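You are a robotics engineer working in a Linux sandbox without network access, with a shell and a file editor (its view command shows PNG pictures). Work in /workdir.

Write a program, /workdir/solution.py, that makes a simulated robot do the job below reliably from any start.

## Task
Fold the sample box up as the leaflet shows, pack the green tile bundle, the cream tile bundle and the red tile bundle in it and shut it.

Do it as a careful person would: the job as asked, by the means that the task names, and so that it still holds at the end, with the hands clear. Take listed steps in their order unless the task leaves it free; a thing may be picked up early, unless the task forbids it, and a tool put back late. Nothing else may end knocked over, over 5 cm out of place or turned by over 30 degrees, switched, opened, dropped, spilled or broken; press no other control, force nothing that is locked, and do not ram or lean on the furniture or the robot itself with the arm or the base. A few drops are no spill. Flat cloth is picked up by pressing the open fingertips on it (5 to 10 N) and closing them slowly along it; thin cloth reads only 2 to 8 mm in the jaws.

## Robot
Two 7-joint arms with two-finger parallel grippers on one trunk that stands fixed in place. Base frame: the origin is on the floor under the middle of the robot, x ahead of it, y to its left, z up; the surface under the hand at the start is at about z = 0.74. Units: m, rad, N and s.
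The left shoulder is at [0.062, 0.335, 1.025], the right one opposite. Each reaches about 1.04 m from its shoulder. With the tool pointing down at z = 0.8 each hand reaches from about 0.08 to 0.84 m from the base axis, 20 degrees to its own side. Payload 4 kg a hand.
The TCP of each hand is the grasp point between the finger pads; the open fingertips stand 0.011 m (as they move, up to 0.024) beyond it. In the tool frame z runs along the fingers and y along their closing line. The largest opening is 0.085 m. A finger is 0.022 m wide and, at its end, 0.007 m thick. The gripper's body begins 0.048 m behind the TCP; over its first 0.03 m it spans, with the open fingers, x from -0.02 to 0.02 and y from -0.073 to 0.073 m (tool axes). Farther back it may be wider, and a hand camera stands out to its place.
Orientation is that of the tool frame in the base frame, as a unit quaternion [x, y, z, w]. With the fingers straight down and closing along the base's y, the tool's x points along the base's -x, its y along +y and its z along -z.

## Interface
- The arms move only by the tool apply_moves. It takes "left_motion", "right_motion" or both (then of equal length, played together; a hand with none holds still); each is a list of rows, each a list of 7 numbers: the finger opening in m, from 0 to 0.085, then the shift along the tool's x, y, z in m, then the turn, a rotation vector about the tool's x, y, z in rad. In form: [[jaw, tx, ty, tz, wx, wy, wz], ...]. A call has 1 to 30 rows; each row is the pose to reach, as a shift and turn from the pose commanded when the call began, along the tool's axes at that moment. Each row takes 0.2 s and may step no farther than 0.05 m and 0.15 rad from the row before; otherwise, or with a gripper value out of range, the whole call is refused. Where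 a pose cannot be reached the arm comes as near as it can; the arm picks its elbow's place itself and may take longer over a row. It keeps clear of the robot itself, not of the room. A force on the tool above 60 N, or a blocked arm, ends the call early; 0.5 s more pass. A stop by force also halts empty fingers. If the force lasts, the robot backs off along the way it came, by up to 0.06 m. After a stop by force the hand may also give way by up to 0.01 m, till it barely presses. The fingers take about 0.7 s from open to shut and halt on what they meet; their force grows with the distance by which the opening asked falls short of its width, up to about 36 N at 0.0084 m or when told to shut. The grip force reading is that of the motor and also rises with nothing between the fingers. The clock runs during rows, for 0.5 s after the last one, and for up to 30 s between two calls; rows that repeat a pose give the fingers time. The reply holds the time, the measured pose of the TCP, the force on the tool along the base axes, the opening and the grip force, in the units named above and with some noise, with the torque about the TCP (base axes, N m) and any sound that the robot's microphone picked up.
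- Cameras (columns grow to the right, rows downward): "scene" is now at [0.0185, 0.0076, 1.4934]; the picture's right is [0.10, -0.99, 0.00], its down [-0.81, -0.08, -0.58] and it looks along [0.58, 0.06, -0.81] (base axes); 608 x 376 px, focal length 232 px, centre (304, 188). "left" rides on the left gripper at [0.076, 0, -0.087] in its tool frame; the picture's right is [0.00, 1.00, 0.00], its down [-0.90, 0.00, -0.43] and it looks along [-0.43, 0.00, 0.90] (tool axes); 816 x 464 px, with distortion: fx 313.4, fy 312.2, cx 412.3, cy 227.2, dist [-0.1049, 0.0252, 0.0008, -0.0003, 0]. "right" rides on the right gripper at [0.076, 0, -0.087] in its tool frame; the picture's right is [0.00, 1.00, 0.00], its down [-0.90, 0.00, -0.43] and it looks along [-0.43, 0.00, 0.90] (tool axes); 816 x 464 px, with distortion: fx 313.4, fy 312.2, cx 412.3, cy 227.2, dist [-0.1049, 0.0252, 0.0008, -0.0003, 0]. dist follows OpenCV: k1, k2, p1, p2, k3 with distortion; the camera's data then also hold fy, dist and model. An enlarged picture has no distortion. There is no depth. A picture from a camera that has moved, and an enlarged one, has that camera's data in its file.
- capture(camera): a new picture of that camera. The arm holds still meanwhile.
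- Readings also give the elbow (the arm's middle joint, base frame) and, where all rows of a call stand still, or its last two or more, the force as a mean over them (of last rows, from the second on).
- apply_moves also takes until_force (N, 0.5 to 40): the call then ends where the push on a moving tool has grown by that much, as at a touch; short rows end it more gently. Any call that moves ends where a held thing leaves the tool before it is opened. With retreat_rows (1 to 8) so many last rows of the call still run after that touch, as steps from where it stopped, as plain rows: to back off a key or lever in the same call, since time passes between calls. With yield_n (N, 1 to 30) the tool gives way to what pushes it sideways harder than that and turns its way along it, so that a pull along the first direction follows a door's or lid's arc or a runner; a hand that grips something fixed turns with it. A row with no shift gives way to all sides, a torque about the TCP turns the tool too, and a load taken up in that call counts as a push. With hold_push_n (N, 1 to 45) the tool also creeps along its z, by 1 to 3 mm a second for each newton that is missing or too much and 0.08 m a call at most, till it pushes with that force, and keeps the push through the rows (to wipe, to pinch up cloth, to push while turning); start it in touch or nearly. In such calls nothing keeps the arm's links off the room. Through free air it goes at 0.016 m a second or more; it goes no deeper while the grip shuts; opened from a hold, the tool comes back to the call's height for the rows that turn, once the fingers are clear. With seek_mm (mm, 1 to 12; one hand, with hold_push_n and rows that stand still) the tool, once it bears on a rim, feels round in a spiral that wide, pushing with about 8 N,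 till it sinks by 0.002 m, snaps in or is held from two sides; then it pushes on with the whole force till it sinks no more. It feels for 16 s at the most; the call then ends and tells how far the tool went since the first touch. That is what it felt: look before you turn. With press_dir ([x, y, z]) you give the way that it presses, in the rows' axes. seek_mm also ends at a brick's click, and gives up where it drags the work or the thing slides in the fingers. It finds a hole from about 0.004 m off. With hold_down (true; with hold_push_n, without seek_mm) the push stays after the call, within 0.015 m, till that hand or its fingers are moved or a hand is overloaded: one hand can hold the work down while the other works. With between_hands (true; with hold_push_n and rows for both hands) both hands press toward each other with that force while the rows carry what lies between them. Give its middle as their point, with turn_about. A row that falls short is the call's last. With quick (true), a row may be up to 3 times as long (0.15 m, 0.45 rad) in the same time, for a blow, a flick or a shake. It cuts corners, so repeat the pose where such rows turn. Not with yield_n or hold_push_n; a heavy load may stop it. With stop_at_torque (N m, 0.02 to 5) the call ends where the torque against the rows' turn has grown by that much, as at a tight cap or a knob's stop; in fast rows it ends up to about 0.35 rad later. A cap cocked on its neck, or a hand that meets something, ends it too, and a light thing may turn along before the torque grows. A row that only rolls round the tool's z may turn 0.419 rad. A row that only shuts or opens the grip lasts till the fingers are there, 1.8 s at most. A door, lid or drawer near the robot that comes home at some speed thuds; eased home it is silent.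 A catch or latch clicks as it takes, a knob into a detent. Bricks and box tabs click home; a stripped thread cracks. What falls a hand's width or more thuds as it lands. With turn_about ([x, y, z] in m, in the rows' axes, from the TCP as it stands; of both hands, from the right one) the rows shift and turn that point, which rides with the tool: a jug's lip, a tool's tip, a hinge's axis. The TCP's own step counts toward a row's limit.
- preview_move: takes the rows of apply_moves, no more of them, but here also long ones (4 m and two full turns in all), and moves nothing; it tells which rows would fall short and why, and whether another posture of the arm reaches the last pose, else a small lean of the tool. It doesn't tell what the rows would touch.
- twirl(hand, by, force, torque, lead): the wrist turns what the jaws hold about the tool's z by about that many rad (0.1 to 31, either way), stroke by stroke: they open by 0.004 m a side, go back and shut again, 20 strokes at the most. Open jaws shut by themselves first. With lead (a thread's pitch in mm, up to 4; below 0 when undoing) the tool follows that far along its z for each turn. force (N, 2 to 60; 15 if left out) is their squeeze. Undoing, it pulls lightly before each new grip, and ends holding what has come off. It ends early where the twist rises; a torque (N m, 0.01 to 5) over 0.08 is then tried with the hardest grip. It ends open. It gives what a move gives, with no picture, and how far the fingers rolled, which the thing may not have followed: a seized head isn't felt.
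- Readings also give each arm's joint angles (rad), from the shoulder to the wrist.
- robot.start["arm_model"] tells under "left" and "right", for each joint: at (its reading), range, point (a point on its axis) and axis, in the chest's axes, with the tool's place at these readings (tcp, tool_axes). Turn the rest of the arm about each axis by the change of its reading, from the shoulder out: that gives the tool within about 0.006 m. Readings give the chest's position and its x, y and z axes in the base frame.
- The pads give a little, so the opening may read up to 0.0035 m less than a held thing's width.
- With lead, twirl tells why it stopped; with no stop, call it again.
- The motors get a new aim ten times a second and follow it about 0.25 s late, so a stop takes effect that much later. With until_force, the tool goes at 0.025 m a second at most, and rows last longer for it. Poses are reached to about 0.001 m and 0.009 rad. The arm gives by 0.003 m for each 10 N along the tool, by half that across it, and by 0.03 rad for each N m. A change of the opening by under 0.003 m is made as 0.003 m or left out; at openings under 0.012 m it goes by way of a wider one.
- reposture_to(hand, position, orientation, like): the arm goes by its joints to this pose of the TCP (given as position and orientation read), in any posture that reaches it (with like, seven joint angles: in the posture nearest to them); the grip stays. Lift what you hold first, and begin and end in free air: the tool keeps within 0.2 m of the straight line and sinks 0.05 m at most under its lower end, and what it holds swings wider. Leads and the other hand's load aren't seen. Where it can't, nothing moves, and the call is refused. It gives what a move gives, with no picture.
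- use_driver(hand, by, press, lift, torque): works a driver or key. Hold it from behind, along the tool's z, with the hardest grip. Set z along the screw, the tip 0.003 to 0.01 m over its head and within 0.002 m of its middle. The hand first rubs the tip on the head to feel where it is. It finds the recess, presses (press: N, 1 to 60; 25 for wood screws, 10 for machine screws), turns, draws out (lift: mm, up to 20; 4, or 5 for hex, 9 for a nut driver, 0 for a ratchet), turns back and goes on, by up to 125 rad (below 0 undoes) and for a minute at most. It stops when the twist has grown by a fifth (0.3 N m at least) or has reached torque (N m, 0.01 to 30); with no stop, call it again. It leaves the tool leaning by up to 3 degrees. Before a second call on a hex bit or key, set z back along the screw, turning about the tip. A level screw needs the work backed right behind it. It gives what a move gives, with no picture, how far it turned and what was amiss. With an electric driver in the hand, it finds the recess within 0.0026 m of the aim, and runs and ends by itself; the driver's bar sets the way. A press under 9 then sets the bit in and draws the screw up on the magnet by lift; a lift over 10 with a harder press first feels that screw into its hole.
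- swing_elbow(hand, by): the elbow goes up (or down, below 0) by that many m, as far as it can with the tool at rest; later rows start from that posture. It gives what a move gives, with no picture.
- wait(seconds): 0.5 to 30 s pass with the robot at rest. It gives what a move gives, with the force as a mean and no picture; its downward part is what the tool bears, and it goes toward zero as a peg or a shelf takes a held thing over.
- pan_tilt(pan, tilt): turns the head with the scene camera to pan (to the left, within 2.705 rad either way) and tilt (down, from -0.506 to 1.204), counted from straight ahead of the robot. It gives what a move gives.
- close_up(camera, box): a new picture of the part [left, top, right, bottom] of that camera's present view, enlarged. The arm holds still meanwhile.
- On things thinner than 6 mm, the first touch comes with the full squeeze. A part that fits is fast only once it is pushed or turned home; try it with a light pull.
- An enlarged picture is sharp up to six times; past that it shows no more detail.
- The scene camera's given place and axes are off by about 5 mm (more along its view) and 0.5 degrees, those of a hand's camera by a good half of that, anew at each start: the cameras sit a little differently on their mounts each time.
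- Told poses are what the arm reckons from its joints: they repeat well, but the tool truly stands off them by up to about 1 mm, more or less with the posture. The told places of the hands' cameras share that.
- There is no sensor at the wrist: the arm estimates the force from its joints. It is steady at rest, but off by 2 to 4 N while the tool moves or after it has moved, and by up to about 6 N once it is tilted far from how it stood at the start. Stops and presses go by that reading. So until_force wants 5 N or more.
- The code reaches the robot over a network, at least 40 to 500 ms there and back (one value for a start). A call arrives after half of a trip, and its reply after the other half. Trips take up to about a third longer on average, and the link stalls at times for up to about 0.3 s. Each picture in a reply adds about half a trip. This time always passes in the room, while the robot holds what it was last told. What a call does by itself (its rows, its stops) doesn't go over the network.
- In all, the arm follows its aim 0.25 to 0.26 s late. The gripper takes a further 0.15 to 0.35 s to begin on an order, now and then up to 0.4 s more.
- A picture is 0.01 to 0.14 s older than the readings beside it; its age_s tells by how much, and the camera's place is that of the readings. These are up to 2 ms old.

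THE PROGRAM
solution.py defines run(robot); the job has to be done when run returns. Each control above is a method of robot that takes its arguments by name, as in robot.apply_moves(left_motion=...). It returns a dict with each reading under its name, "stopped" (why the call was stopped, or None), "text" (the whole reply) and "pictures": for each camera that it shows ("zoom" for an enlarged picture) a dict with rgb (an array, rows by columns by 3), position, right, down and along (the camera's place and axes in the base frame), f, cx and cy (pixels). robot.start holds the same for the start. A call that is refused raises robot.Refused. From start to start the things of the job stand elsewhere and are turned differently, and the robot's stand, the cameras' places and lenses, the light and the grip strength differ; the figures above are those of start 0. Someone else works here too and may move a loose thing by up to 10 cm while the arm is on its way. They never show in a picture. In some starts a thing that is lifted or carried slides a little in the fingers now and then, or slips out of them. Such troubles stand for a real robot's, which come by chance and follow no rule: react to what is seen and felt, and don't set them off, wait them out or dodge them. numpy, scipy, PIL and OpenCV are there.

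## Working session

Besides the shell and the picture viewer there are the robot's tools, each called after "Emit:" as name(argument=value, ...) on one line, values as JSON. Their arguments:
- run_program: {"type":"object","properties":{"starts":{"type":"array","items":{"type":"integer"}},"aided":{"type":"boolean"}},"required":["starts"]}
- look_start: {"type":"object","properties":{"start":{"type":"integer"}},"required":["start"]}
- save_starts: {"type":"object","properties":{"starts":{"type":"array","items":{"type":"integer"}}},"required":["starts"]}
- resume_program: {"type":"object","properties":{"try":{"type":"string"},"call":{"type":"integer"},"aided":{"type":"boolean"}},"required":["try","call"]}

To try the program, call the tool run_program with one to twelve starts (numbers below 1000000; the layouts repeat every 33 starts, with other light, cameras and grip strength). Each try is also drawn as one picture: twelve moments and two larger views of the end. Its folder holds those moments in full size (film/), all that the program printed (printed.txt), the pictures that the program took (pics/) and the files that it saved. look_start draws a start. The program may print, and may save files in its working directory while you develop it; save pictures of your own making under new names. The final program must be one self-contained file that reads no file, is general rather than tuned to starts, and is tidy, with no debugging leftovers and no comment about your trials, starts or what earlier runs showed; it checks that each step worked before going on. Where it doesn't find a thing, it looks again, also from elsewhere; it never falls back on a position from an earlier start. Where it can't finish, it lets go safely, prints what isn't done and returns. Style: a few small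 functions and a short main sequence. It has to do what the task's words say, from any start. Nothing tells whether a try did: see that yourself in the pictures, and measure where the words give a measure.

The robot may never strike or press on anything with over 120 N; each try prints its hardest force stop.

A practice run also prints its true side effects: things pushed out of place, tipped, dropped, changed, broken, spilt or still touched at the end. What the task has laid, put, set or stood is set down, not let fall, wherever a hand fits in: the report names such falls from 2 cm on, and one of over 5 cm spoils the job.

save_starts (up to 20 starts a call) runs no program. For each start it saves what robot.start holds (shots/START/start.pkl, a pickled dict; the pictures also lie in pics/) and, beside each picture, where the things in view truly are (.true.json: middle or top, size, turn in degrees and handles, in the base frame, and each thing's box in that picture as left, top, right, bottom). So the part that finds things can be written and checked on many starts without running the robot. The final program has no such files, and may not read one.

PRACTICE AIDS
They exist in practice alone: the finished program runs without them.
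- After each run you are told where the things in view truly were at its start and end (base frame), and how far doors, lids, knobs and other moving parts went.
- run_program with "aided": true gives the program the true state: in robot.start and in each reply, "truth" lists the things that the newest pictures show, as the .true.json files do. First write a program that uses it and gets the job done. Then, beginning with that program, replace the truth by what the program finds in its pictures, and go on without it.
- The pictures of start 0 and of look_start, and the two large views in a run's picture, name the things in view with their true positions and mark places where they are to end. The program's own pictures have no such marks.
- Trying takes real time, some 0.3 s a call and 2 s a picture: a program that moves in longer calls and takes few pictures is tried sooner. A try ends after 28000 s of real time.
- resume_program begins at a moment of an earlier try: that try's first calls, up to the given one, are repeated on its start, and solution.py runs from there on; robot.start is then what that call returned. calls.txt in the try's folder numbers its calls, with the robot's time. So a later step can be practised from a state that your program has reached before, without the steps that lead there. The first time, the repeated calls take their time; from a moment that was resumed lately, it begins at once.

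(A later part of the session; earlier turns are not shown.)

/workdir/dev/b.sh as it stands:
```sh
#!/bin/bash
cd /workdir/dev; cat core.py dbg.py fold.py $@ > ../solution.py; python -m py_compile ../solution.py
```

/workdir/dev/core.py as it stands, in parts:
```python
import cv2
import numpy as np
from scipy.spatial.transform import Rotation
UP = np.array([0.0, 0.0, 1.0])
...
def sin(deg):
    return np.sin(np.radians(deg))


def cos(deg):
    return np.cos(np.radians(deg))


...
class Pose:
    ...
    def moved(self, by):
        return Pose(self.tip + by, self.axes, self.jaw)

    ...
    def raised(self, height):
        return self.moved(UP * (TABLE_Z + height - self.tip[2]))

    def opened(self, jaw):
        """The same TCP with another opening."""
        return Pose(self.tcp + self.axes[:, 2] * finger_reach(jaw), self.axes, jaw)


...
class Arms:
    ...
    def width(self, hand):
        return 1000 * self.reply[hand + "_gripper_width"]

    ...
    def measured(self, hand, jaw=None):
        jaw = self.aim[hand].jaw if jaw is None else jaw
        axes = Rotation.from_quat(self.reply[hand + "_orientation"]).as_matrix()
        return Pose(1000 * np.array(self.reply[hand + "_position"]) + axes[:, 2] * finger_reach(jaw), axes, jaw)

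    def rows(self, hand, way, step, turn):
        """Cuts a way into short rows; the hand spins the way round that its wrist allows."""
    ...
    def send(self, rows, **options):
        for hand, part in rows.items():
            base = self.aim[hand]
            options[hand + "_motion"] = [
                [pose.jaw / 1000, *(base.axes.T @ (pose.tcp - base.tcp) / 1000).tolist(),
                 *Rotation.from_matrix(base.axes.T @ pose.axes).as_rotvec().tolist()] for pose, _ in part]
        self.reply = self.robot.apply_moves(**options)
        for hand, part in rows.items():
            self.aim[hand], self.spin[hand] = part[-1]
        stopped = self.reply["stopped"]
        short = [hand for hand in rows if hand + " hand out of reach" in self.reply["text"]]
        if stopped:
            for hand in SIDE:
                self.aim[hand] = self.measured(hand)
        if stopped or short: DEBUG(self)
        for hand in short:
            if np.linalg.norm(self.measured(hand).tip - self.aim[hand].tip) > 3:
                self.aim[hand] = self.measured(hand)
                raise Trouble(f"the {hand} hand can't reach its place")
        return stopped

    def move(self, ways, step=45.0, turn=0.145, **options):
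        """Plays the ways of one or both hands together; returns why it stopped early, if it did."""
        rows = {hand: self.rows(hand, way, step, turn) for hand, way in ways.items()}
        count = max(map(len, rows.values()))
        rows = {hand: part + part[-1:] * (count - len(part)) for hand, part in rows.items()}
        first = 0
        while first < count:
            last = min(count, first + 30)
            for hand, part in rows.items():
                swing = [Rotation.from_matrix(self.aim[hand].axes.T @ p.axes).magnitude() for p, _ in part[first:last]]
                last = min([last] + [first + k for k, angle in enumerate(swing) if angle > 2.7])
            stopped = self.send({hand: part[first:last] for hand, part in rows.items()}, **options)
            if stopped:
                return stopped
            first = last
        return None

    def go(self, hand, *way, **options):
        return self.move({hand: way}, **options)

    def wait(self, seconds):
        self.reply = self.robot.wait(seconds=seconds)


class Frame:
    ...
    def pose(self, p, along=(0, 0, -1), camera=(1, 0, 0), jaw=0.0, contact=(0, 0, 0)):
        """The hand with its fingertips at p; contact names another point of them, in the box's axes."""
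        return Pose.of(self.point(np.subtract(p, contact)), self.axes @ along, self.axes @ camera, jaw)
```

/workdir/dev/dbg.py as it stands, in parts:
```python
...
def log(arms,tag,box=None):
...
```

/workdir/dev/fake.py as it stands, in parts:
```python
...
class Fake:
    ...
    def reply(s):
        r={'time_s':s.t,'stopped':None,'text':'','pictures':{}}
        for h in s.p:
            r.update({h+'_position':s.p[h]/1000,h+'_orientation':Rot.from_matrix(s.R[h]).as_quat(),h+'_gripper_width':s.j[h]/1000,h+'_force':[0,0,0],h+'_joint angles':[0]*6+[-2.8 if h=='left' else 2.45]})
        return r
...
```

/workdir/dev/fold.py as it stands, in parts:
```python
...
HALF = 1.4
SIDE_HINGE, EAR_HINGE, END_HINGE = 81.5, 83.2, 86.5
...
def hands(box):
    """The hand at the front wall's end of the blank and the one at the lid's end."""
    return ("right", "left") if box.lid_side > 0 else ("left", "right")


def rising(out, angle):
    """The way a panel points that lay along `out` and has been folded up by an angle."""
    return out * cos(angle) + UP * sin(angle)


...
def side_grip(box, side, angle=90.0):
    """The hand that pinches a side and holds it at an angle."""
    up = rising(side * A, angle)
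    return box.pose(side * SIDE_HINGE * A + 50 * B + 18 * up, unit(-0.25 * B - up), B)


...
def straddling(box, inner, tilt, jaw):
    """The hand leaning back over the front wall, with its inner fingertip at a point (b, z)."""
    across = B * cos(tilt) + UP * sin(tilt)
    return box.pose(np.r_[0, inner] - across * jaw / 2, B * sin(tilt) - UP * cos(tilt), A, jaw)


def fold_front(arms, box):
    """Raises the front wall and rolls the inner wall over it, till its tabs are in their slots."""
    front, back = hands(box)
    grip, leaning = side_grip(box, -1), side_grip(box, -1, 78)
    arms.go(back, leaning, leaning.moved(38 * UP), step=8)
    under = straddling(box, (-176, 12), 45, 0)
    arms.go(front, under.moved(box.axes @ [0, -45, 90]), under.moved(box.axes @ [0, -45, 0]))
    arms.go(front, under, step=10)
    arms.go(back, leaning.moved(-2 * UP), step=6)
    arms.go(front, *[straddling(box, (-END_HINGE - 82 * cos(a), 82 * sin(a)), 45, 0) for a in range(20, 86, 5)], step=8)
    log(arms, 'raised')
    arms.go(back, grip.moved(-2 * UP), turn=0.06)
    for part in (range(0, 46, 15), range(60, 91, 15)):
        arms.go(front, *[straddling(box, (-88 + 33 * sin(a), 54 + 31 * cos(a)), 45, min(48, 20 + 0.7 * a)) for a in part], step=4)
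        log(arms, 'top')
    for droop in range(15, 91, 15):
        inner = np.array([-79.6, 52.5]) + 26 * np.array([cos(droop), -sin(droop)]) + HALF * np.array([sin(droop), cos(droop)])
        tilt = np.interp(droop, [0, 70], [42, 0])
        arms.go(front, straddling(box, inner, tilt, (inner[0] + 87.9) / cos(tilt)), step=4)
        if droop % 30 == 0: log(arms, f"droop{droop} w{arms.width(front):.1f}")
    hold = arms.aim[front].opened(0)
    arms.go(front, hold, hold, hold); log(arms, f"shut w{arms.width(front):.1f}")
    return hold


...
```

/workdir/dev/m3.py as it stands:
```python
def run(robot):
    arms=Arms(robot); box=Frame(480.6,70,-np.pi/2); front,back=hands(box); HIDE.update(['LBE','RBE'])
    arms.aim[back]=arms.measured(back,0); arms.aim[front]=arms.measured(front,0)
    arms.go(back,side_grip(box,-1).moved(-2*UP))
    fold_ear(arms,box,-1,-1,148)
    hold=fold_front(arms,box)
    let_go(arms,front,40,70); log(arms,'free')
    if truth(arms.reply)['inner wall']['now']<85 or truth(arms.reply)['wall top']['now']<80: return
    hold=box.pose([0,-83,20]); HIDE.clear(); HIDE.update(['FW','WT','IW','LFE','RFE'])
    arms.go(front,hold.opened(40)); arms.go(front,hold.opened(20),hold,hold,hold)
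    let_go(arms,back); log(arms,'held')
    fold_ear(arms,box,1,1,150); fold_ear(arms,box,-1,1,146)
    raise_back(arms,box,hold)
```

Emit:
resume_program(try="runs/023_start7", call=54, aided=true)

```text
start 7: the program ran to its end; ended at 219 s after 23 calls; force stops 0; side effects: sb box right side is still touched; picture: runs/026_start7/film.png
truly, at the start (base frame, m): sample box middle [0.57, 0.118, 0.741], turned 177.0 degrees; green tile bundle middle [0.436, 0.445, 0.749], turned -169.0 degrees; sample box inside top [0.57, 0.116, 0.743], turned 177.0 degrees; cream tile bundle middle [0.699, 0.339, 0.749], turned 15.0 degrees; red tile bundle middle [0.713, -0.296, 0.749], turned 161.0 degrees; sample box lid middle [0.558, -0.101, 0.741], turned to 0.0 degrees (shut 90.0, open 0.0); sample box right lid wing middle [0.461, -0.099, 0.741], turned to 0.0 degrees (shut 90.0, open 0.0); sample box lid flap middle [0.552, -0.204, 0.741], turned to 0.0 degrees (shut 90.0, open 0.0); sample box left lid wing middle [0.654, -0.11, 0.741], turned to 0.0 degrees (shut 90.0, open 0.0); sample box back wall middle [0.564, 0.006, 0.741], turned to -0.0 degrees (shut 90.0, open 0.0); sample box right back ear middle [0.457, 0.012, 0.741], turned to 0.0 degrees (shut 90.0, open 0.0); sample box left back ear middle [0.671, 0.0, 0.741], turned to 0.0 degrees (shut 90.0, open 0.0); sample box inner wall middle [0.579, 0.287, 0.741], turned to -0.0 degrees (shut 90.0, open 0.0); sample box right front ear middle [0.469, 0.236, 0.741], turned to -0.0 degrees (shut 90.0, open 0.0); sample box wall top middle [0.578, 0.259, 0.741], turned to -0.0 degrees (shut 90.0, open 0.0); sample box front wall middle [0.576, 0.23, 0.741], turned to -0.0 degrees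 (shut 90.0, open 0.0)
truly, at the end (base frame, m): sample box middle [0.481, 0.07, 0.741], turned 180.0 degrees; green tile bundle middle [0.436, 0.445, 0.749], turned -169.0 degrees; sample box inside top [0.481, 0.068, 0.743], turned 180.0 degrees; cream tile bundle middle [0.699, 0.339, 0.749], turned 15.0 degrees; red tile bundle middle [0.713, -0.296, 0.749], turned 161.0 degrees; sample box inner wall middle [0.481, 0.169, 0.802], turned to 72.2 degrees (shut 90.0, open 0.0); sample box right side middle [0.399, 0.07, 0.767], turned to 89.7 degrees (shut 90.0, open 0.0); sample box right back ear middle [0.388, -0.04, 0.767], turned to -23.1 degrees (shut 90.0, open 0.0); sample box wall top middle [0.481, 0.189, 0.785], turned to 23.3 degrees (shut 90.0, open 0.0); sample box front wall middle [0.481, 0.172, 0.762], turned to 51.4 degrees (shut 90.0, open 0.0); sample box left front ear middle [0.534, 0.155, 0.768], turned to 85.2 degrees (shut 90.0, open 0.0); sample box right front ear middle [0.428, 0.155, 0.767], turned to 87.1 degrees (shut 90.0, open 0.0); sample box back wall middle [0.481, -0.042, 0.741], turned to 0.0 degrees (shut 90.0, open 0.0); sample box left side middle [0.563, 0.07, 0.767], turned to 87.3 degrees (shut 90.0, open 0.0); sample box right lid wing middle [0.384, -0.153, 0.742], turned to 0.1 degrees (shut 90.0, open 0.0); sample box left back ear middle [0.57, -0.041, 0.767], turned to -12.9 degrees (shut 90.0, open 0.0)
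truly, parts that move: sample box lid turns from 90 (shut) to 0 (open) degrees: 0 at the start, 0 to 0 on the way, 0 at the end; sample box right lid wing turns from 90 (shut) to 0 (open) degrees: 0 at the start, 0 to 0.1 on the way, 0.1 at the end; sample box lid flap turns from 90 (shut) to 0 (open) degrees: 0 at the start, 0 to 0 on the way, 0 at the end; sample box left lid wing turns from 90 (shut) to 0 (open) degrees: 0 at the start, 0 to 0 on the way, 0 at the end; sample box back wall turns from 90 (shut) to 0 (open) degrees: -0 at the start, -1.7 to 0.1 on the way, 0 at the end; sample box right back ear turns from 90 (shut) to 0 (open) degrees: 0 at the start, -23.1 to 0 on the way, -23.1 at the end; sample box left back ear turns from 90 (shut) to 0 (open) degrees: 0 at the start, -13 to 0 on the way, -12.9 at the end; sample box inner wall turns from 90 (shut) to 0 (open) degrees: -0 at the start, -0 to 126 on the way, 72.2 at the end
182 ear over: LFE=82 LS=88 RFE=143 RS=90 @(481,70,-90.0) Fl[-1  0  0] Fr[ 1 -1  7]
185 ear: LFE=82 LS=88 RFE=84 RS=90 @(481,70,-90.0) Fl[ 0 -1 -1] Fr[ 1 -1  6]
197 raised: FW=56 IW=43 LFE=84 LS=85 RFE=84 RS=78 WT=24 @(480,66,-90.3) Fl[-1  1 -1] Fr[-2 -8  8]
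202 top: FW=80 IW=43 LFE=88 LS=84 RFE=89 RS=90 WT=23 @(480,68,-90.5) Fl[ 0 -1  1] Fr[-2 -5 10]
205 top: FW=82 IW=76 LFE=88 LS=84 RFE=89 RS=90 WT=27 @(480,68,-90.5) Fl[ 1 -2  2] Fr[-2 -5 10]
208 droop30 w34.8: FW=86 IW=98 LFE=89 LS=85 RFE=89 RS=90 WT=25 @(480,69,-90.3) Fl[-1 -1  2] Fr[-1 -3  9]
   ! 211 stopped in row 2 (left hand): the held thing left the tool; the commanded pose is now the measured one
211 droop60 w23.1: FW=90 IW=122 LFE=90 LS=86 RFE=90 RS=90 WT=23 @(480,70,-89.8) Fl[-1 -2  0] Fr[ 0 -1  3] [stopped in row 2 (left hand): the held thing left the tool; the commanded pose is now the measured o]
214 droop90 w15.6: FW=90 IW=126 LFE=90 LS=87 RFE=90 RS=90 WT=37 @(481,71,-89.8) Fl[ 0 -4  4] Fr[0 1 3]
216 shut w11.2: FW=90 IW=124 LFE=90 LS=87 RFE=90 RS=90 WT=50 @(480,71,-89.8) Fl[ 0 -1  2] Fr[0 1 3]
219 free: FW=52 IW=72 LFE=85 LS=87 RFE=87 RS=90 WT=23 @(481,70,-90.0) Fl[-1 -1 -2] Fr[ 0 -1  2]
```

```bash
cd /workdir; python - <<'E'
s=open('/workdir/dev/fold.py').read()
s=s[:s.index("def fold_front(")]
s+='''def scooping(box, end, length, angle, lift=0.0):
    """A flat-lying finger under the free edge of the panels that reach out from one end of the floor."""
    out = end * B
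    along, top = -rising(out, 30), rising(out, 120)
    edge = out * END_HINGE + lift * UP + length * rising(out, angle)
    return box.pose(edge - 17 * rising(out, max(angle, 30)) + 7 * along - 12.5 * top, along, A)


def swing_up(arms, box, end, length, held):
    """One hand lifts the box till the other gets under an end of it, sets it down, and the other swings that end up."""
    hand, holder = hands(box)[::-end]
    arms.go(holder, held, held.moved(52 * UP), step=8)
    log(arms, 'lifted')
    under = scooping(box, end, length, 0, 46)
    ready = under.moved(box.axes @ (45 * end * B))
    arms.go(hand, ready.raised(110), ready)
    arms.go(hand, under, step=10)
    lifts = np.linspace(46, -2, 9)
    angles = np.degrees(np.arcsin((46 - lifts) / length))
    arms.move({holder: [held.moved(lift * UP) for lift in lifts],
               hand: [scooping(box, end, length, *step) for step in zip(angles, lifts)]})
    log(arms, 'lowered')
    arms.go(hand, *[scooping(box, end, length, angle) for angle in np.linspace(angles[-1], 86, 24)])
    log(arms, 'raised')


def fold_front(arms, box):
    """Raises the front wall and rolls the inner wall over it, till its tabs are in their slots."""
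    front, back = hands(box)
    swing_up(arms, box, -1, 106.5, side_grip(box, -1, 82))
    arms.go(back, side_grip(box, -1).moved(-2 * UP), turn=0.06)
    for part in (range(0, 31, 15), range(45, 91, 15)):
        arms.go(front, *[straddling(box, (-89 + 34 * sin(a), 54 + 23 * cos(a)), 58 - a / 6, min(47, 15 + 0.7 * a)) for a in part], step=4)
        log(arms, 'top')
    for droop in range(15, 91, 15):
        inner = np.array([-79.6, 52.5]) + 26 * np.array([cos(droop), -sin(droop)]) + HALF * np.array([sin(droop), cos(droop)])
        tilt = np.interp(droop, [0, 70], [42, 0])
        arms.go(front, straddling(box, inner, tilt, (inner[0] + 87.9) / cos(tilt)), step=4)
        if droop % 30 == 0: log(arms, f"droop{droop} w{arms.width(front):.1f}")
    hold = arms.aim[front].opened(0)
    arms.go(front, hold, hold, hold); log(arms, f"shut w{arms.width(front):.1f}")
    return hold


def raise_back(arms, box, hold):
    front, back = hands(box)
    swing_up(arms, box, 1, 257.5, hold)
    arms.go(back, scooping(box, 1, 257.5, 90))
    arms.wait(10)
    log(arms, 'held')
    arms.go(back, *[scooping(box, 1, 257.5, a) for a in range(86, 29, -4)], scooping(box, 1, 300, 25))
    log(arms, 'let go')
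    arms.wait(15)
    log(arms, 'later')
'''
s=s.replace("hands(box)[::-end]","hands(box)[::-1] if end > 0 else hands(box)")
open('/workdir/dev/fold.py','w').write(s)
s=open('/workdir/dev/core.py').read()
s=s.replace('''            stopped = self.send({hand: part[first:last] for hand, part in rows.items()}, **options)
            if stopped:
''','''            aims = dict(self.aim)
            stopped = self.send({hand: part[first:last] for hand, part in rows.items()}, **options)
            if stopped and "left the tool" in stopped and not carrying:
                first += int(re.search(r"row (\\d+)", self.reply["text"]).group(1))
                rest = {hand: [pose for pose, _ in part[min(first, count - 1):]] for hand, part in rows.items()}
                return self.move({**{hand: [aim] for hand, aim in aims.items()}, **rest}, step, turn, **options)
            if stopped:
''').replace("turn=0.145, **options","turn=0.145, carrying=False, **options").replace("import cv2\n","import re\n\nimport cv2\n")
s=s.replace("self.aim[hand] = self.measured(hand)\n        if stopped or","self.aim[hand] = self.measured(hand)\n        if stopped or")
open('/workdir/dev/core.py','w').write(s)
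E
dev/b.sh m3.py
```

```text
(no output)
```

Emit:
resume_program(try="runs/023_start7", call=54, aided=true)

```text
start 7: the program ran to its end; ended at 228 s after 23 calls; force stops 0; side effects: sb box right side is still touched; picture: runs/027_start7/film.png
truly, at the start (base frame, m): sample box middle [0.57, 0.118, 0.741], turned 177.0 degrees; green tile bundle middle [0.436, 0.445, 0.749], turned -169.0 degrees; sample box inside top [0.57, 0.116, 0.743], turned 177.0 degrees; cream tile bundle middle [0.699, 0.339, 0.749], turned 15.0 degrees; red tile bundle middle [0.713, -0.296, 0.749], turned 161.0 degrees; sample box lid middle [0.558, -0.101, 0.741], turned to 0.0 degrees (shut 90.0, open 0.0); sample box right lid wing middle [0.461, -0.099, 0.741], turned to 0.0 degrees (shut 90.0, open 0.0); sample box lid flap middle [0.552, -0.204, 0.741], turned to 0.0 degrees (shut 90.0, open 0.0); sample box left lid wing middle [0.654, -0.11, 0.741], turned to 0.0 degrees (shut 90.0, open 0.0); sample box back wall middle [0.564, 0.006, 0.741], turned to -0.0 degrees (shut 90.0, open 0.0); sample box right back ear middle [0.457, 0.012, 0.741], turned to 0.0 degrees (shut 90.0, open 0.0); sample box left back ear middle [0.671, 0.0, 0.741], turned to 0.0 degrees (shut 90.0, open 0.0); sample box inner wall middle [0.579, 0.287, 0.741], turned to -0.0 degrees (shut 90.0, open 0.0); sample box right front ear middle [0.469, 0.236, 0.741], turned to -0.0 degrees (shut 90.0, open 0.0); sample box wall top middle [0.578, 0.259, 0.741], turned to -0.0 degrees (shut 90.0, open 0.0); sample box front wall middle [0.576, 0.23, 0.741], turned to -0.0 degrees (shut 90.0, open 0.0)
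truly, at the end (base frame, m): sample box middle [0.481, 0.069, 0.741], turned 180.0 degrees; green tile bundle middle [0.436, 0.445, 0.749], turned -169.0 degrees; sample box inside top [0.481, 0.067, 0.743], turned 180.0 degrees; cream tile bundle middle [0.699, 0.339, 0.749], turned 15.0 degrees; red tile bundle middle [0.713, -0.296, 0.749], turned 161.0 degrees; sample box right side middle [0.399, 0.069, 0.767], turned to 89.8 degrees (shut 90.0, open 0.0); sample box right back ear middle [0.388, -0.04, 0.767], turned to -23.1 degrees (shut 90.0, open 0.0); sample box inner wall middle [0.481, 0.202, 0.793], turned to 1.3 degrees (shut 90.0, open 0.0); sample box left front ear middle [0.535, 0.156, 0.768], turned to 81.8 degrees (shut 90.0, open 0.0); sample box right front ear middle [0.429, 0.155, 0.767], turned to 84.5 degrees (shut 90.0, open 0.0); sample box wall top middle [0.481, 0.203, 0.765], turned to 67.5 degrees (shut 90.0, open 0.0); sample box front wall middle [0.481, 0.179, 0.751], turned to 22.4 degrees (shut 90.0, open 0.0); sample box back wall middle [0.48, -0.043, 0.741], turned to 0.0 degrees (shut 90.0, open 0.0); sample box left side middle [0.563, 0.069, 0.767], turned to 87.5 degrees (shut 90.0, open 0.0); sample box right lid wing middle [0.383, -0.153, 0.742], turned to 0.0 degrees (shut 90.0, open 0.0); sample box left back ear middle [0.569, -0.042, 0.767], turned to -12.9 degrees (shut 90.0, open 0.0)
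truly, parts that move: sample box lid turns from 90 (shut) to 0 (open) degrees: 0 at the start, -0.2 to 0 on the way, -0.2 at the end; sample box right lid wing turns from 90 (shut) to 0 (open) degrees: 0 at the start, 0 to 0 on the way, 0 at the end; sample box lid flap turns from 90 (shut) to 0 (open) degrees: 0 at the start, 0 to 0 on the way, 0 at the end; sample box left lid wing turns from 90 (shut) to 0 (open) degrees: 0 at the start, 0 to 0 on the way, 0 at the end; sample box back wall turns from 90 (shut) to 0 (open) degrees: -0 at the start, -1 to 0.1 on the way, 0 at the end; sample box right back ear turns from 90 (shut) to 0 (open) degrees: 0 at the start, -23.1 to 0 on the way, -23.1 at the end; sample box left back ear turns from 90 (shut) to 0 (open) degrees: 0 at the start, -13 to 0 on the way, -12.9 at the end; sample box inner wall turns from 90 (shut) to 0 (open) degrees: -0 at the start, -0 to 14.8 on the way, 1.3 at the end
182 ear over: LFE=82 LS=88 RFE=143 RS=90 @(481,70,-90.0) Fl[-1  0  0] Fr[ 1 -1  7]
185 ear: LFE=82 LS=88 RFE=84 RS=90 @(481,70,-90.0) Fl[ 0 -1 -1] Fr[ 1 -1  6]
188 lifted: LFE=82 LS=87 RFE=84 RS=67 @(476,70,-89.8) tilt 15 Fl[-1 -1 -1] Fr[ 0  0 -2]
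194 lowered: FW=2 IW=15 LFE=82 LS=87 RFE=84 RS=82 WT=17 @(479,63,-91.0) Fl[ 1 10  0] Fr[ -3 -10  11]
200 raised: FW=48 IW=11 LFE=83 LS=85 RFE=84 RS=82 WT=68 @(480,67,-90.7) Fl[ 0  0 -1] Fr[-1 -4  8]
204 top: FW=29 IW=10 LFE=91 LS=87 RFE=86 RS=90 WT=112 @(480,67,-90.5) Fl[-1  2  1] Fr[-1 -4  7]
206 top: FW=34 IW=6 LFE=94 LS=88 RFE=90 RS=90 WT=114 @(480,67,-90.7) Fl[-1  2  1] Fr[-1 -4  7]
209 droop30 w42.1: FW=38 IW=6 LFE=95 LS=88 RFE=91 RS=90 WT=112 @(481,67,-90.7) Fl[-2  4  2] Fr[-1 -4  7]
212 droop60 w31.2: FW=40 IW=6 LFE=103 LS=88 RFE=101 RS=90 WT=112 @(481,67,-90.7) Fl[-1  3  4] Fr[-1 -4  6]
214 droop90 w32.0: FW=39 IW=6 LFE=97 LS=88 RFE=94 RS=90 WT=112 @(481,67,-90.7) Fl[0 0 7] Fr[-1 -4  6]
220 shut w32.5: FW=38 IW=7 LFE=95 LS=88 RFE=91 RS=90 WT=112 @(481,67,-90.7) Fl[0 1 7] Fr[-1 -3  6]
228 free: FW=22 LFE=82 LS=88 RFE=84 RS=90 WT=68 @(481,69,-90.2) Fl[-1  0  0] Fr[ 0 -2  4]
```

```bash
cd /workdir; python - <<'E'
s=open('/workdir/dev/fold.py').read()
s=s.replace("def scooping(box, end, length, angle, lift=0.0):","def scooping(box, end, length, angle, lift=0.0, a=0.0):")
s=s.replace("edge = out * END_HINGE + lift * UP + length","edge = a * A + out * END_HINGE + lift * UP + length")
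s=s.replace("def swing_up(arms, box, end, length, held):","def swing_up(arms, box, end, length, held, height, a):")
s=s.replace("held.moved(52 * UP)","held.moved(height * UP)").replace("under = scooping(box, end, length, 0, 46)","under = scooping(box, end, length, 0, 44, a)")
s=s.replace('''    lifts = np.linspace(46, -2, 9)
    angles = np.degrees(np.arcsin((46 - lifts) / length))
    arms.move({holder: [held.moved(lift * UP) for lift in lifts],
               hand: [scooping(box, end, length, *step) for step in zip(angles, lifts)]})
''','''    lifts = np.linspace(44, -2, 11)
    angles = np.degrees(np.arcsin((44 - lifts) / length))
    arms.move({holder: [held.moved(np.interp(lift, [-2, 44], [-2, height]) * UP) for lift in lifts],
               hand: [scooping(box, end, length, angle, lift, a) for angle, lift in zip(angles, lifts)]})
''')
s=s.replace("[scooping(box, end, length, angle) for angle in np.linspace(angles[-1], 86, 24)]","[scooping(box, end, length, angle, 0, a * min(1, (86 - angle) / 40)) for angle in np.linspace(angles[-1], 86, 24)]")
s=s.replace("side_grip(box, -1, 82))","side_grip(box, -1, 82), 64, -45)").replace("257.5, hold)","257.5, hold, 60, 0)")
open('/workdir/dev/fold.py','w').write(s)
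E
dev/b.sh m3.py
```

```text
(no output)
```

Emit:
resume_program(try="runs/023_start7", call=54, aided=true)

```text
start 7: the program ran to its end; ended at 220 s after 23 calls; force stops 0; side effects: sb box right side is still touched; picture: runs/028_start7/film.png
truly, at the start (base frame, m): sample box middle [0.57, 0.118, 0.741], turned 177.0 degrees; green tile bundle middle [0.436, 0.445, 0.749], turned -169.0 degrees; sample box inside top [0.57, 0.116, 0.743], turned 177.0 degrees; cream tile bundle middle [0.699, 0.339, 0.749], turned 15.0 degrees; red tile bundle middle [0.713, -0.296, 0.749], turned 161.0 degrees; sample box lid middle [0.558, -0.101, 0.741], turned to 0.0 degrees (shut 90.0, open 0.0); sample box right lid wing middle [0.461, -0.099, 0.741], turned to 0.0 degrees (shut 90.0, open 0.0); sample box lid flap middle [0.552, -0.204, 0.741], turned to 0.0 degrees (shut 90.0, open 0.0); sample box left lid wing middle [0.654, -0.11, 0.741], turned to 0.0 degrees (shut 90.0, open 0.0); sample box back wall middle [0.564, 0.006, 0.741], turned to -0.0 degrees (shut 90.0, open 0.0); sample box right back ear middle [0.457, 0.012, 0.741], turned to 0.0 degrees (shut 90.0, open 0.0); sample box left back ear middle [0.671, 0.0, 0.741], turned to 0.0 degrees (shut 90.0, open 0.0); sample box inner wall middle [0.579, 0.287, 0.741], turned to -0.0 degrees (shut 90.0, open 0.0); sample box right front ear middle [0.469, 0.236, 0.741], turned to -0.0 degrees (shut 90.0, open 0.0); sample box wall top middle [0.578, 0.259, 0.741], turned to -0.0 degrees (shut 90.0, open 0.0); sample box front wall middle [0.576, 0.23, 0.741], turned to -0.0 degrees (shut 90.0, open 0.0)
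truly, at the end (base frame, m): sample box middle [0.481, 0.071, 0.741], turned 180.0 degrees; green tile bundle middle [0.436, 0.445, 0.749], turned -169.0 degrees; sample box inside top [0.481, 0.069, 0.743], turned 180.0 degrees; cream tile bundle middle [0.699, 0.339, 0.749], turned 15.0 degrees; red tile bundle middle [0.713, -0.296, 0.749], turned 161.0 degrees; sample box inner wall middle [0.481, 0.168, 0.804], turned to 33.7 degrees (shut 90.0, open 0.0); sample box right back ear middle [0.388, -0.039, 0.767], turned to -23.1 degrees (shut 90.0, open 0.0); sample box right side middle [0.399, 0.071, 0.767], turned to 89.7 degrees (shut 90.0, open 0.0); sample box wall top middle [0.481, 0.188, 0.784], turned to 55.8 degrees (shut 90.0, open 0.0); sample box front wall middle [0.481, 0.173, 0.761], turned to 50.6 degrees (shut 90.0, open 0.0); sample box left front ear middle [0.535, 0.156, 0.768], turned to 85.0 degrees (shut 90.0, open 0.0); sample box right front ear middle [0.429, 0.155, 0.767], turned to 87.0 degrees (shut 90.0, open 0.0); sample box back wall middle [0.48, -0.042, 0.742], turned to 0.1 degrees (shut 90.0, open 0.0); sample box left side middle [0.564, 0.07, 0.767], turned to 87.3 degrees (shut 90.0, open 0.0); sample box right lid wing middle [0.383, -0.152, 0.742], turned to 0.0 degrees (shut 90.0, open 0.0); sample box left back ear middle [0.57, -0.041, 0.767], turned to -12.9 degrees (shut 90.0, open 0.0)
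truly, parts that move: sample box lid turns from 90 (shut) to 0 (open) degrees: 0 at the start, -0.2 to 0 on the way, -0.2 at the end; sample box right lid wing turns from 90 (shut) to 0 (open) degrees: 0 at the start, 0 to 0 on the way, 0 at the end; sample box lid flap turns from 90 (shut) to 0 (open) degrees: 0 at the start, 0 to 0 on the way, 0 at the end; sample box left lid wing turns from 90 (shut) to 0 (open) degrees: 0 at the start, 0 to 0 on the way, 0 at the end; sample box back wall turns from 90 (shut) to 0 (open) degrees: -0 at the start, -1 to 0.6 on the way, 0.1 at the end; sample box right back ear turns from 90 (shut) to 0 (open) degrees: 0 at the start, -23.1 to 0 on the way, -23.1 at the end; sample box left back ear turns from 90 (shut) to 0 (open) degrees: 0 at the start, -13 to 0 on the way, -12.9 at the end; sample box inner wall turns from 90 (shut) to 0 (open) degrees: -0 at the start, -0 to 63.8 on the way, 33.7 at the end
182 ear over: LFE=82 LS=88 RFE=143 RS=90 @(481,70,-90.0) Fl[-1  0  0] Fr[ 1 -1  7]
185 ear: LFE=82 LS=88 RFE=84 RS=90 @(481,70,-90.0) Fl[ 0 -1 -1] Fr[ 1 -1  6]
188 lifted: LFE=82 LS=87 RFE=84 RS=64 @(476,71,-89.7) tilt 18 Fl[ 0  0 -1] Fr[ 0 -1 -1]
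195 lowered: FW=16 IW=7 LFE=82 LS=87 RFE=84 RS=82 WT=8 @(480,70,-90.3) Fl[-2  0 -4] Fr[ 1 -2  9]
201 raised: FW=85 IW=3 LFE=89 LS=83 RFE=88 RS=82 WT=4 @(481,69,-90.7) Fl[-2  0 -3] Fr[ 1 -1  9]
204 top: FW=91 IW=12 LFE=91 LS=83 RFE=91 RS=90 WT=18 @(481,69,-91.0) Fl[-1  3  0] Fr[ 1 -1  9]
207 top: FW=91 IW=11 LFE=98 LS=86 RFE=94 RS=90 WT=74 @(482,69,-91.0) Fl[0 3 3] Fr[ 1 -2  9]
210 droop30 w35.1: FW=88 IW=14 LFE=90 LS=90 RFE=90 RS=90 WT=97 @(481,69,-91.0) Fl[-1 -2  4] Fr[ 1 -1  8]
212 droop60 w23.9: FW=88 IW=45 LFE=90 LS=90 RFE=90 RS=90 WT=97 @(481,69,-90.7) Fl[-3  0  4] Fr[2 0 9]
215 droop90 w17.7: FW=89 IW=64 LFE=90 LS=90 RFE=90 RS=90 WT=96 @(481,70,-90.7) Fl[ 0 -3  3] Fr[2 0 8]
216 shut w17.7: FW=89 IW=64 LFE=90 LS=90 RFE=90 RS=90 WT=96 @(481,70,-90.7) Fl[-1 -3  2] Fr[2 0 9]
219 free: FW=51 IW=34 LFE=85 LS=87 RFE=87 RS=90 WT=56 @(481,71,-90.2) Fl[ 0  0 -1] Fr[1 0 7]
```

```bash
cd /workdir; python - <<'E'
s=open('/workdir/dev/fold.py').read()
a=s.index("    for droop in range(15, 91, 15):"); b=s.index("def raise_back")
s=s[:a]+'''    for droop in range(10, 61, 10):
        reach = np.interp(droop, [20, 60], [26, 42])
        inner = np.array([-79.6, 52.5]) + reach * np.array([cos(droop), -sin(droop)]) + HALF * np.array([sin(droop), cos(droop)])
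        tilt = np.interp(droop, [0, 60], [42, 0])
        arms.go(front, straddling(box, inner, tilt, (inner[0] + 87.9) / cos(tilt)), step=4)
        if droop % 30 == 0: log(arms, f"droop{droop} w{arms.width(front):.1f}")
    for jaw, z in ((30, 7), (26, 7), (22, 7.5), (18, 8), (14, 8.5), (11, 8.5), (0, 8)):
        arms.go(front, straddling(box, (max(jaw, 10) / 2 + jaw / 2 - 87.9, z), 0, jaw), step=4)
        log(arms, f"jaw{jaw} w{arms.width(front):.1f} g{arms.reply[front + '_grip_force']:.0f}")
    return arms.aim[front]


'''+s[b:]
open('/workdir/dev/fold.py','w').write(s)
E
dev/b.sh m3.py
```

```text
(no output)
```

Emit:
resume_program(try="runs/023_start7", call=54, aided=true)

```text
start 7: the program ran to its end; ended at 232 s after 30 calls; force stops 0; side effects: sb box right side is still touched; picture: runs/029_start7/film.png
truly, at the start (base frame, m): sample box middle [0.57, 0.118, 0.741], turned 177.0 degrees; green tile bundle middle [0.436, 0.445, 0.749], turned -169.0 degrees; sample box inside top [0.57, 0.116, 0.743], turned 177.0 degrees; cream tile bundle middle [0.699, 0.339, 0.749], turned 15.0 degrees; red tile bundle middle [0.713, -0.296, 0.749], turned 161.0 degrees; sample box lid middle [0.558, -0.101, 0.741], turned to 0.0 degrees (shut 90.0, open 0.0); sample box right lid wing middle [0.461, -0.099, 0.741], turned to 0.0 degrees (shut 90.0, open 0.0); sample box lid flap middle [0.552, -0.204, 0.741], turned to 0.0 degrees (shut 90.0, open 0.0); sample box left lid wing middle [0.654, -0.11, 0.741], turned to 0.0 degrees (shut 90.0, open 0.0); sample box back wall middle [0.564, 0.006, 0.741], turned to -0.0 degrees (shut 90.0, open 0.0); sample box right back ear middle [0.457, 0.012, 0.741], turned to 0.0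 degrees (shut 90.0, open 0.0); sample box left back ear middle [0.671, 0.0, 0.741], turned to 0.0 degrees (shut 90.0, open 0.0); sample box inner wall middle [0.579, 0.287, 0.741], turned to -0.0 degrees (shut 90.0, open 0.0); sample box right front ear middle [0.469, 0.236, 0.741], turned to -0.0 degrees (shut 90.0, open 0.0); sample box wall top middle [0.578, 0.259, 0.741], turned to -0.0 degrees (shut 90.0, open 0.0); sample box front wall middle [0.576, 0.23, 0.741], turned to -0.0 degrees (shut 90.0, open 0.0)
truly, at the end (base frame, m): sample box middle [0.48, 0.07, 0.741], turned 180.0 degrees; green tile bundle middle [0.436, 0.445, 0.749], turned -169.0 degrees; sample box inside top [0.48, 0.068, 0.743], turned 180.0 degrees; cream tile bundle middle [0.699, 0.339, 0.749], turned 15.0 degrees; red tile bundle middle [0.713, -0.296, 0.749], turned 161.0 degrees; sample box wall top middle [0.481, 0.153, 0.793], turned to 79.1 degrees (shut 90.0, open 0.0); sample box right back ear middle [0.387, -0.04, 0.767], turned to -23.1 degrees (shut 90.0, open 0.0); sample box right side middle [0.399, 0.07, 0.767], turned to 89.9 degrees (shut 90.0, open 0.0); sample box inner wall middle [0.481, 0.149, 0.769], turned to 100.0 degrees (shut 90.0, open 0.0); sample box front wall middle [0.481, 0.156, 0.767], turned to 89.6 degrees (shut 90.0, open 0.0); sample box left front ear middle [0.533, 0.153, 0.767], turned to 89.6 degrees (shut 90.0, open 0.0); sample box right front ear middle [0.428, 0.153, 0.767], turned to 89.6 degrees (shut 90.0, open 0.0); sample box back wall middle [0.48, -0.043, 0.742], turned to 0.0 degrees (shut 90.0, open 0.0); sample box left side middle [0.562, 0.069, 0.767], turned to 89.7 degrees (shut 90.0, open 0.0); sample box right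 lid wing middle [0.383, -0.153, 0.742], turned to 0.0 degrees (shut 90.0, open 0.0); sample box left back ear middle [0.568, -0.042, 0.767], turned to -12.9 degrees (shut 90.0, open 0.0)
truly, parts that move: sample box lid turns from 90 (shut) to 0 (open) degrees: 0 at the start, -0.2 to 0 on the way, -0.2 at the end; sample box right lid wing turns from 90 (shut) to 0 (open) degrees: 0 at the start, 0 to 0 on the way, 0 at the end; sample box lid flap turns from 90 (shut) to 0 (open) degrees: 0 at the start, 0 to 0 on the way, 0 at the end; sample box left lid wing turns from 90 (shut) to 0 (open) degrees: 0 at the start, 0 to 0 on the way, 0 at the end; sample box back wall turns from 90 (shut) to 0 (open) degrees: -0 at the start, -1 to 0.6 on the way, 0 at the end; sample box right back ear turns from 90 (shut) to 0 (open) degrees: 0 at the start, -23.1 to 0 on the way, -23.1 at the end; sample box left back ear turns from 90 (shut) to 0 (open) degrees: 0 at the start, -13 to 0 on the way, -12.9 at the end; sample box inner wall turns from 90 (shut) to 0 (open) degrees: -0 at the start, -0 to 109.5 on the way, 100 at the end
182 ear over: LFE=82 LS=88 RFE=143 RS=90 @(481,70,-90.0) Fl[-1  0  0] Fr[ 1 -1  7]
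185 ear: LFE=82 LS=88 RFE=84 RS=90 @(481,70,-90.0) Fl[ 0 -1 -1] Fr[ 1 -1  6]
188 lifted: LFE=82 LS=87 RFE=84 RS=64 @(476,71,-89.7) tilt 18 Fl[ 0  0 -1] Fr[ 0 -1 -1]
195 lowered: FW=16 IW=7 LFE=82 LS=87 RFE=84 RS=82 WT=8 @(480,70,-90.3) Fl[-2  0 -4] Fr[ 1 -2  9]
201 raised: FW=84 IW=3 LFE=89 LS=83 RFE=88 RS=82 WT=4 @(481,69,-90.7) Fl[-2  0 -3] Fr[ 0 -1  9]
204 top: FW=91 IW=12 LFE=91 LS=83 RFE=91 RS=90 WT=18 @(481,69,-90.7) Fl[0 3 0] Fr[ 0 -2  9]
207 top: FW=91 IW=10 LFE=98 LS=87 RFE=94 RS=90 WT=75 @(481,69,-90.7) Fl[-1  3  3] Fr[ 0 -2  9]
211 droop30 w38.0: FW=89 IW=14 LFE=92 LS=90 RFE=90 RS=90 WT=97 @(481,69,-90.5) Fl[-1  0  4] Fr[ 0 -2  9]
215 droop60 w30.7: FW=90 IW=48 LFE=90 LS=90 RFE=90 RS=90 WT=98 @(481,70,-90.5) Fl[-1  0  6] Fr[ 0 -2  9]
217 jaw30 w30.7 g2: FW=90 IW=55 LFE=90 LS=90 RFE=90 RS=90 WT=98 @(481,70,-90.3) Fl[ 1 -1  4] Fr[ 0 -2  9]
   ! 220 stopped in row 1 (left hand): the held thing left the tool; the commanded pose is now the measured one
221 jaw26 w26.8 g2: FW=89 IW=63 LFE=90 LS=90 RFE=90 RS=90 WT=96 @(480,70,-90.0) Fl[-1  0 -1] Fr[0 0 3]
222 jaw22 w25.2 g9: FW=89 IW=65 LFE=90 LS=90 RFE=90 RS=90 WT=95 @(480,71,-89.7) Fl[-2 -3 -1] Fr[1 1 3]
224 jaw18 w23.1 g13: FW=89 IW=74 LFE=90 LS=90 RFE=90 RS=90 WT=89 @(481,72,-89.5) Fl[-2 -4 -1] Fr[1 1 3]
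225 jaw14 w19.5 g12: FW=89 IW=87 LFE=90 LS=90 RFE=90 RS=90 WT=80 @(481,72,-89.3) Fl[-1 -4 -1] Fr[1 2 4]
227 jaw11 w14.0 g7: FW=89 IW=103 LFE=90 LS=90 RFE=90 RS=90 WT=71 @(481,72,-89.7) Fl[-1 -3 -1] Fr[1 3 4]
228 jaw0 w9.1 g22: FW=90 IW=110 LFE=90 LS=90 RFE=90 RS=90 WT=71 @(481,71,-89.8) Fl[1 0 4] Fr[2 2 3]
232 free: FW=90 IW=100 LFE=90 LS=90 RFE=90 RS=90 WT=79 @(480,70,-90.3) Fl[-1  1 -2] Fr[0 0 4]
```

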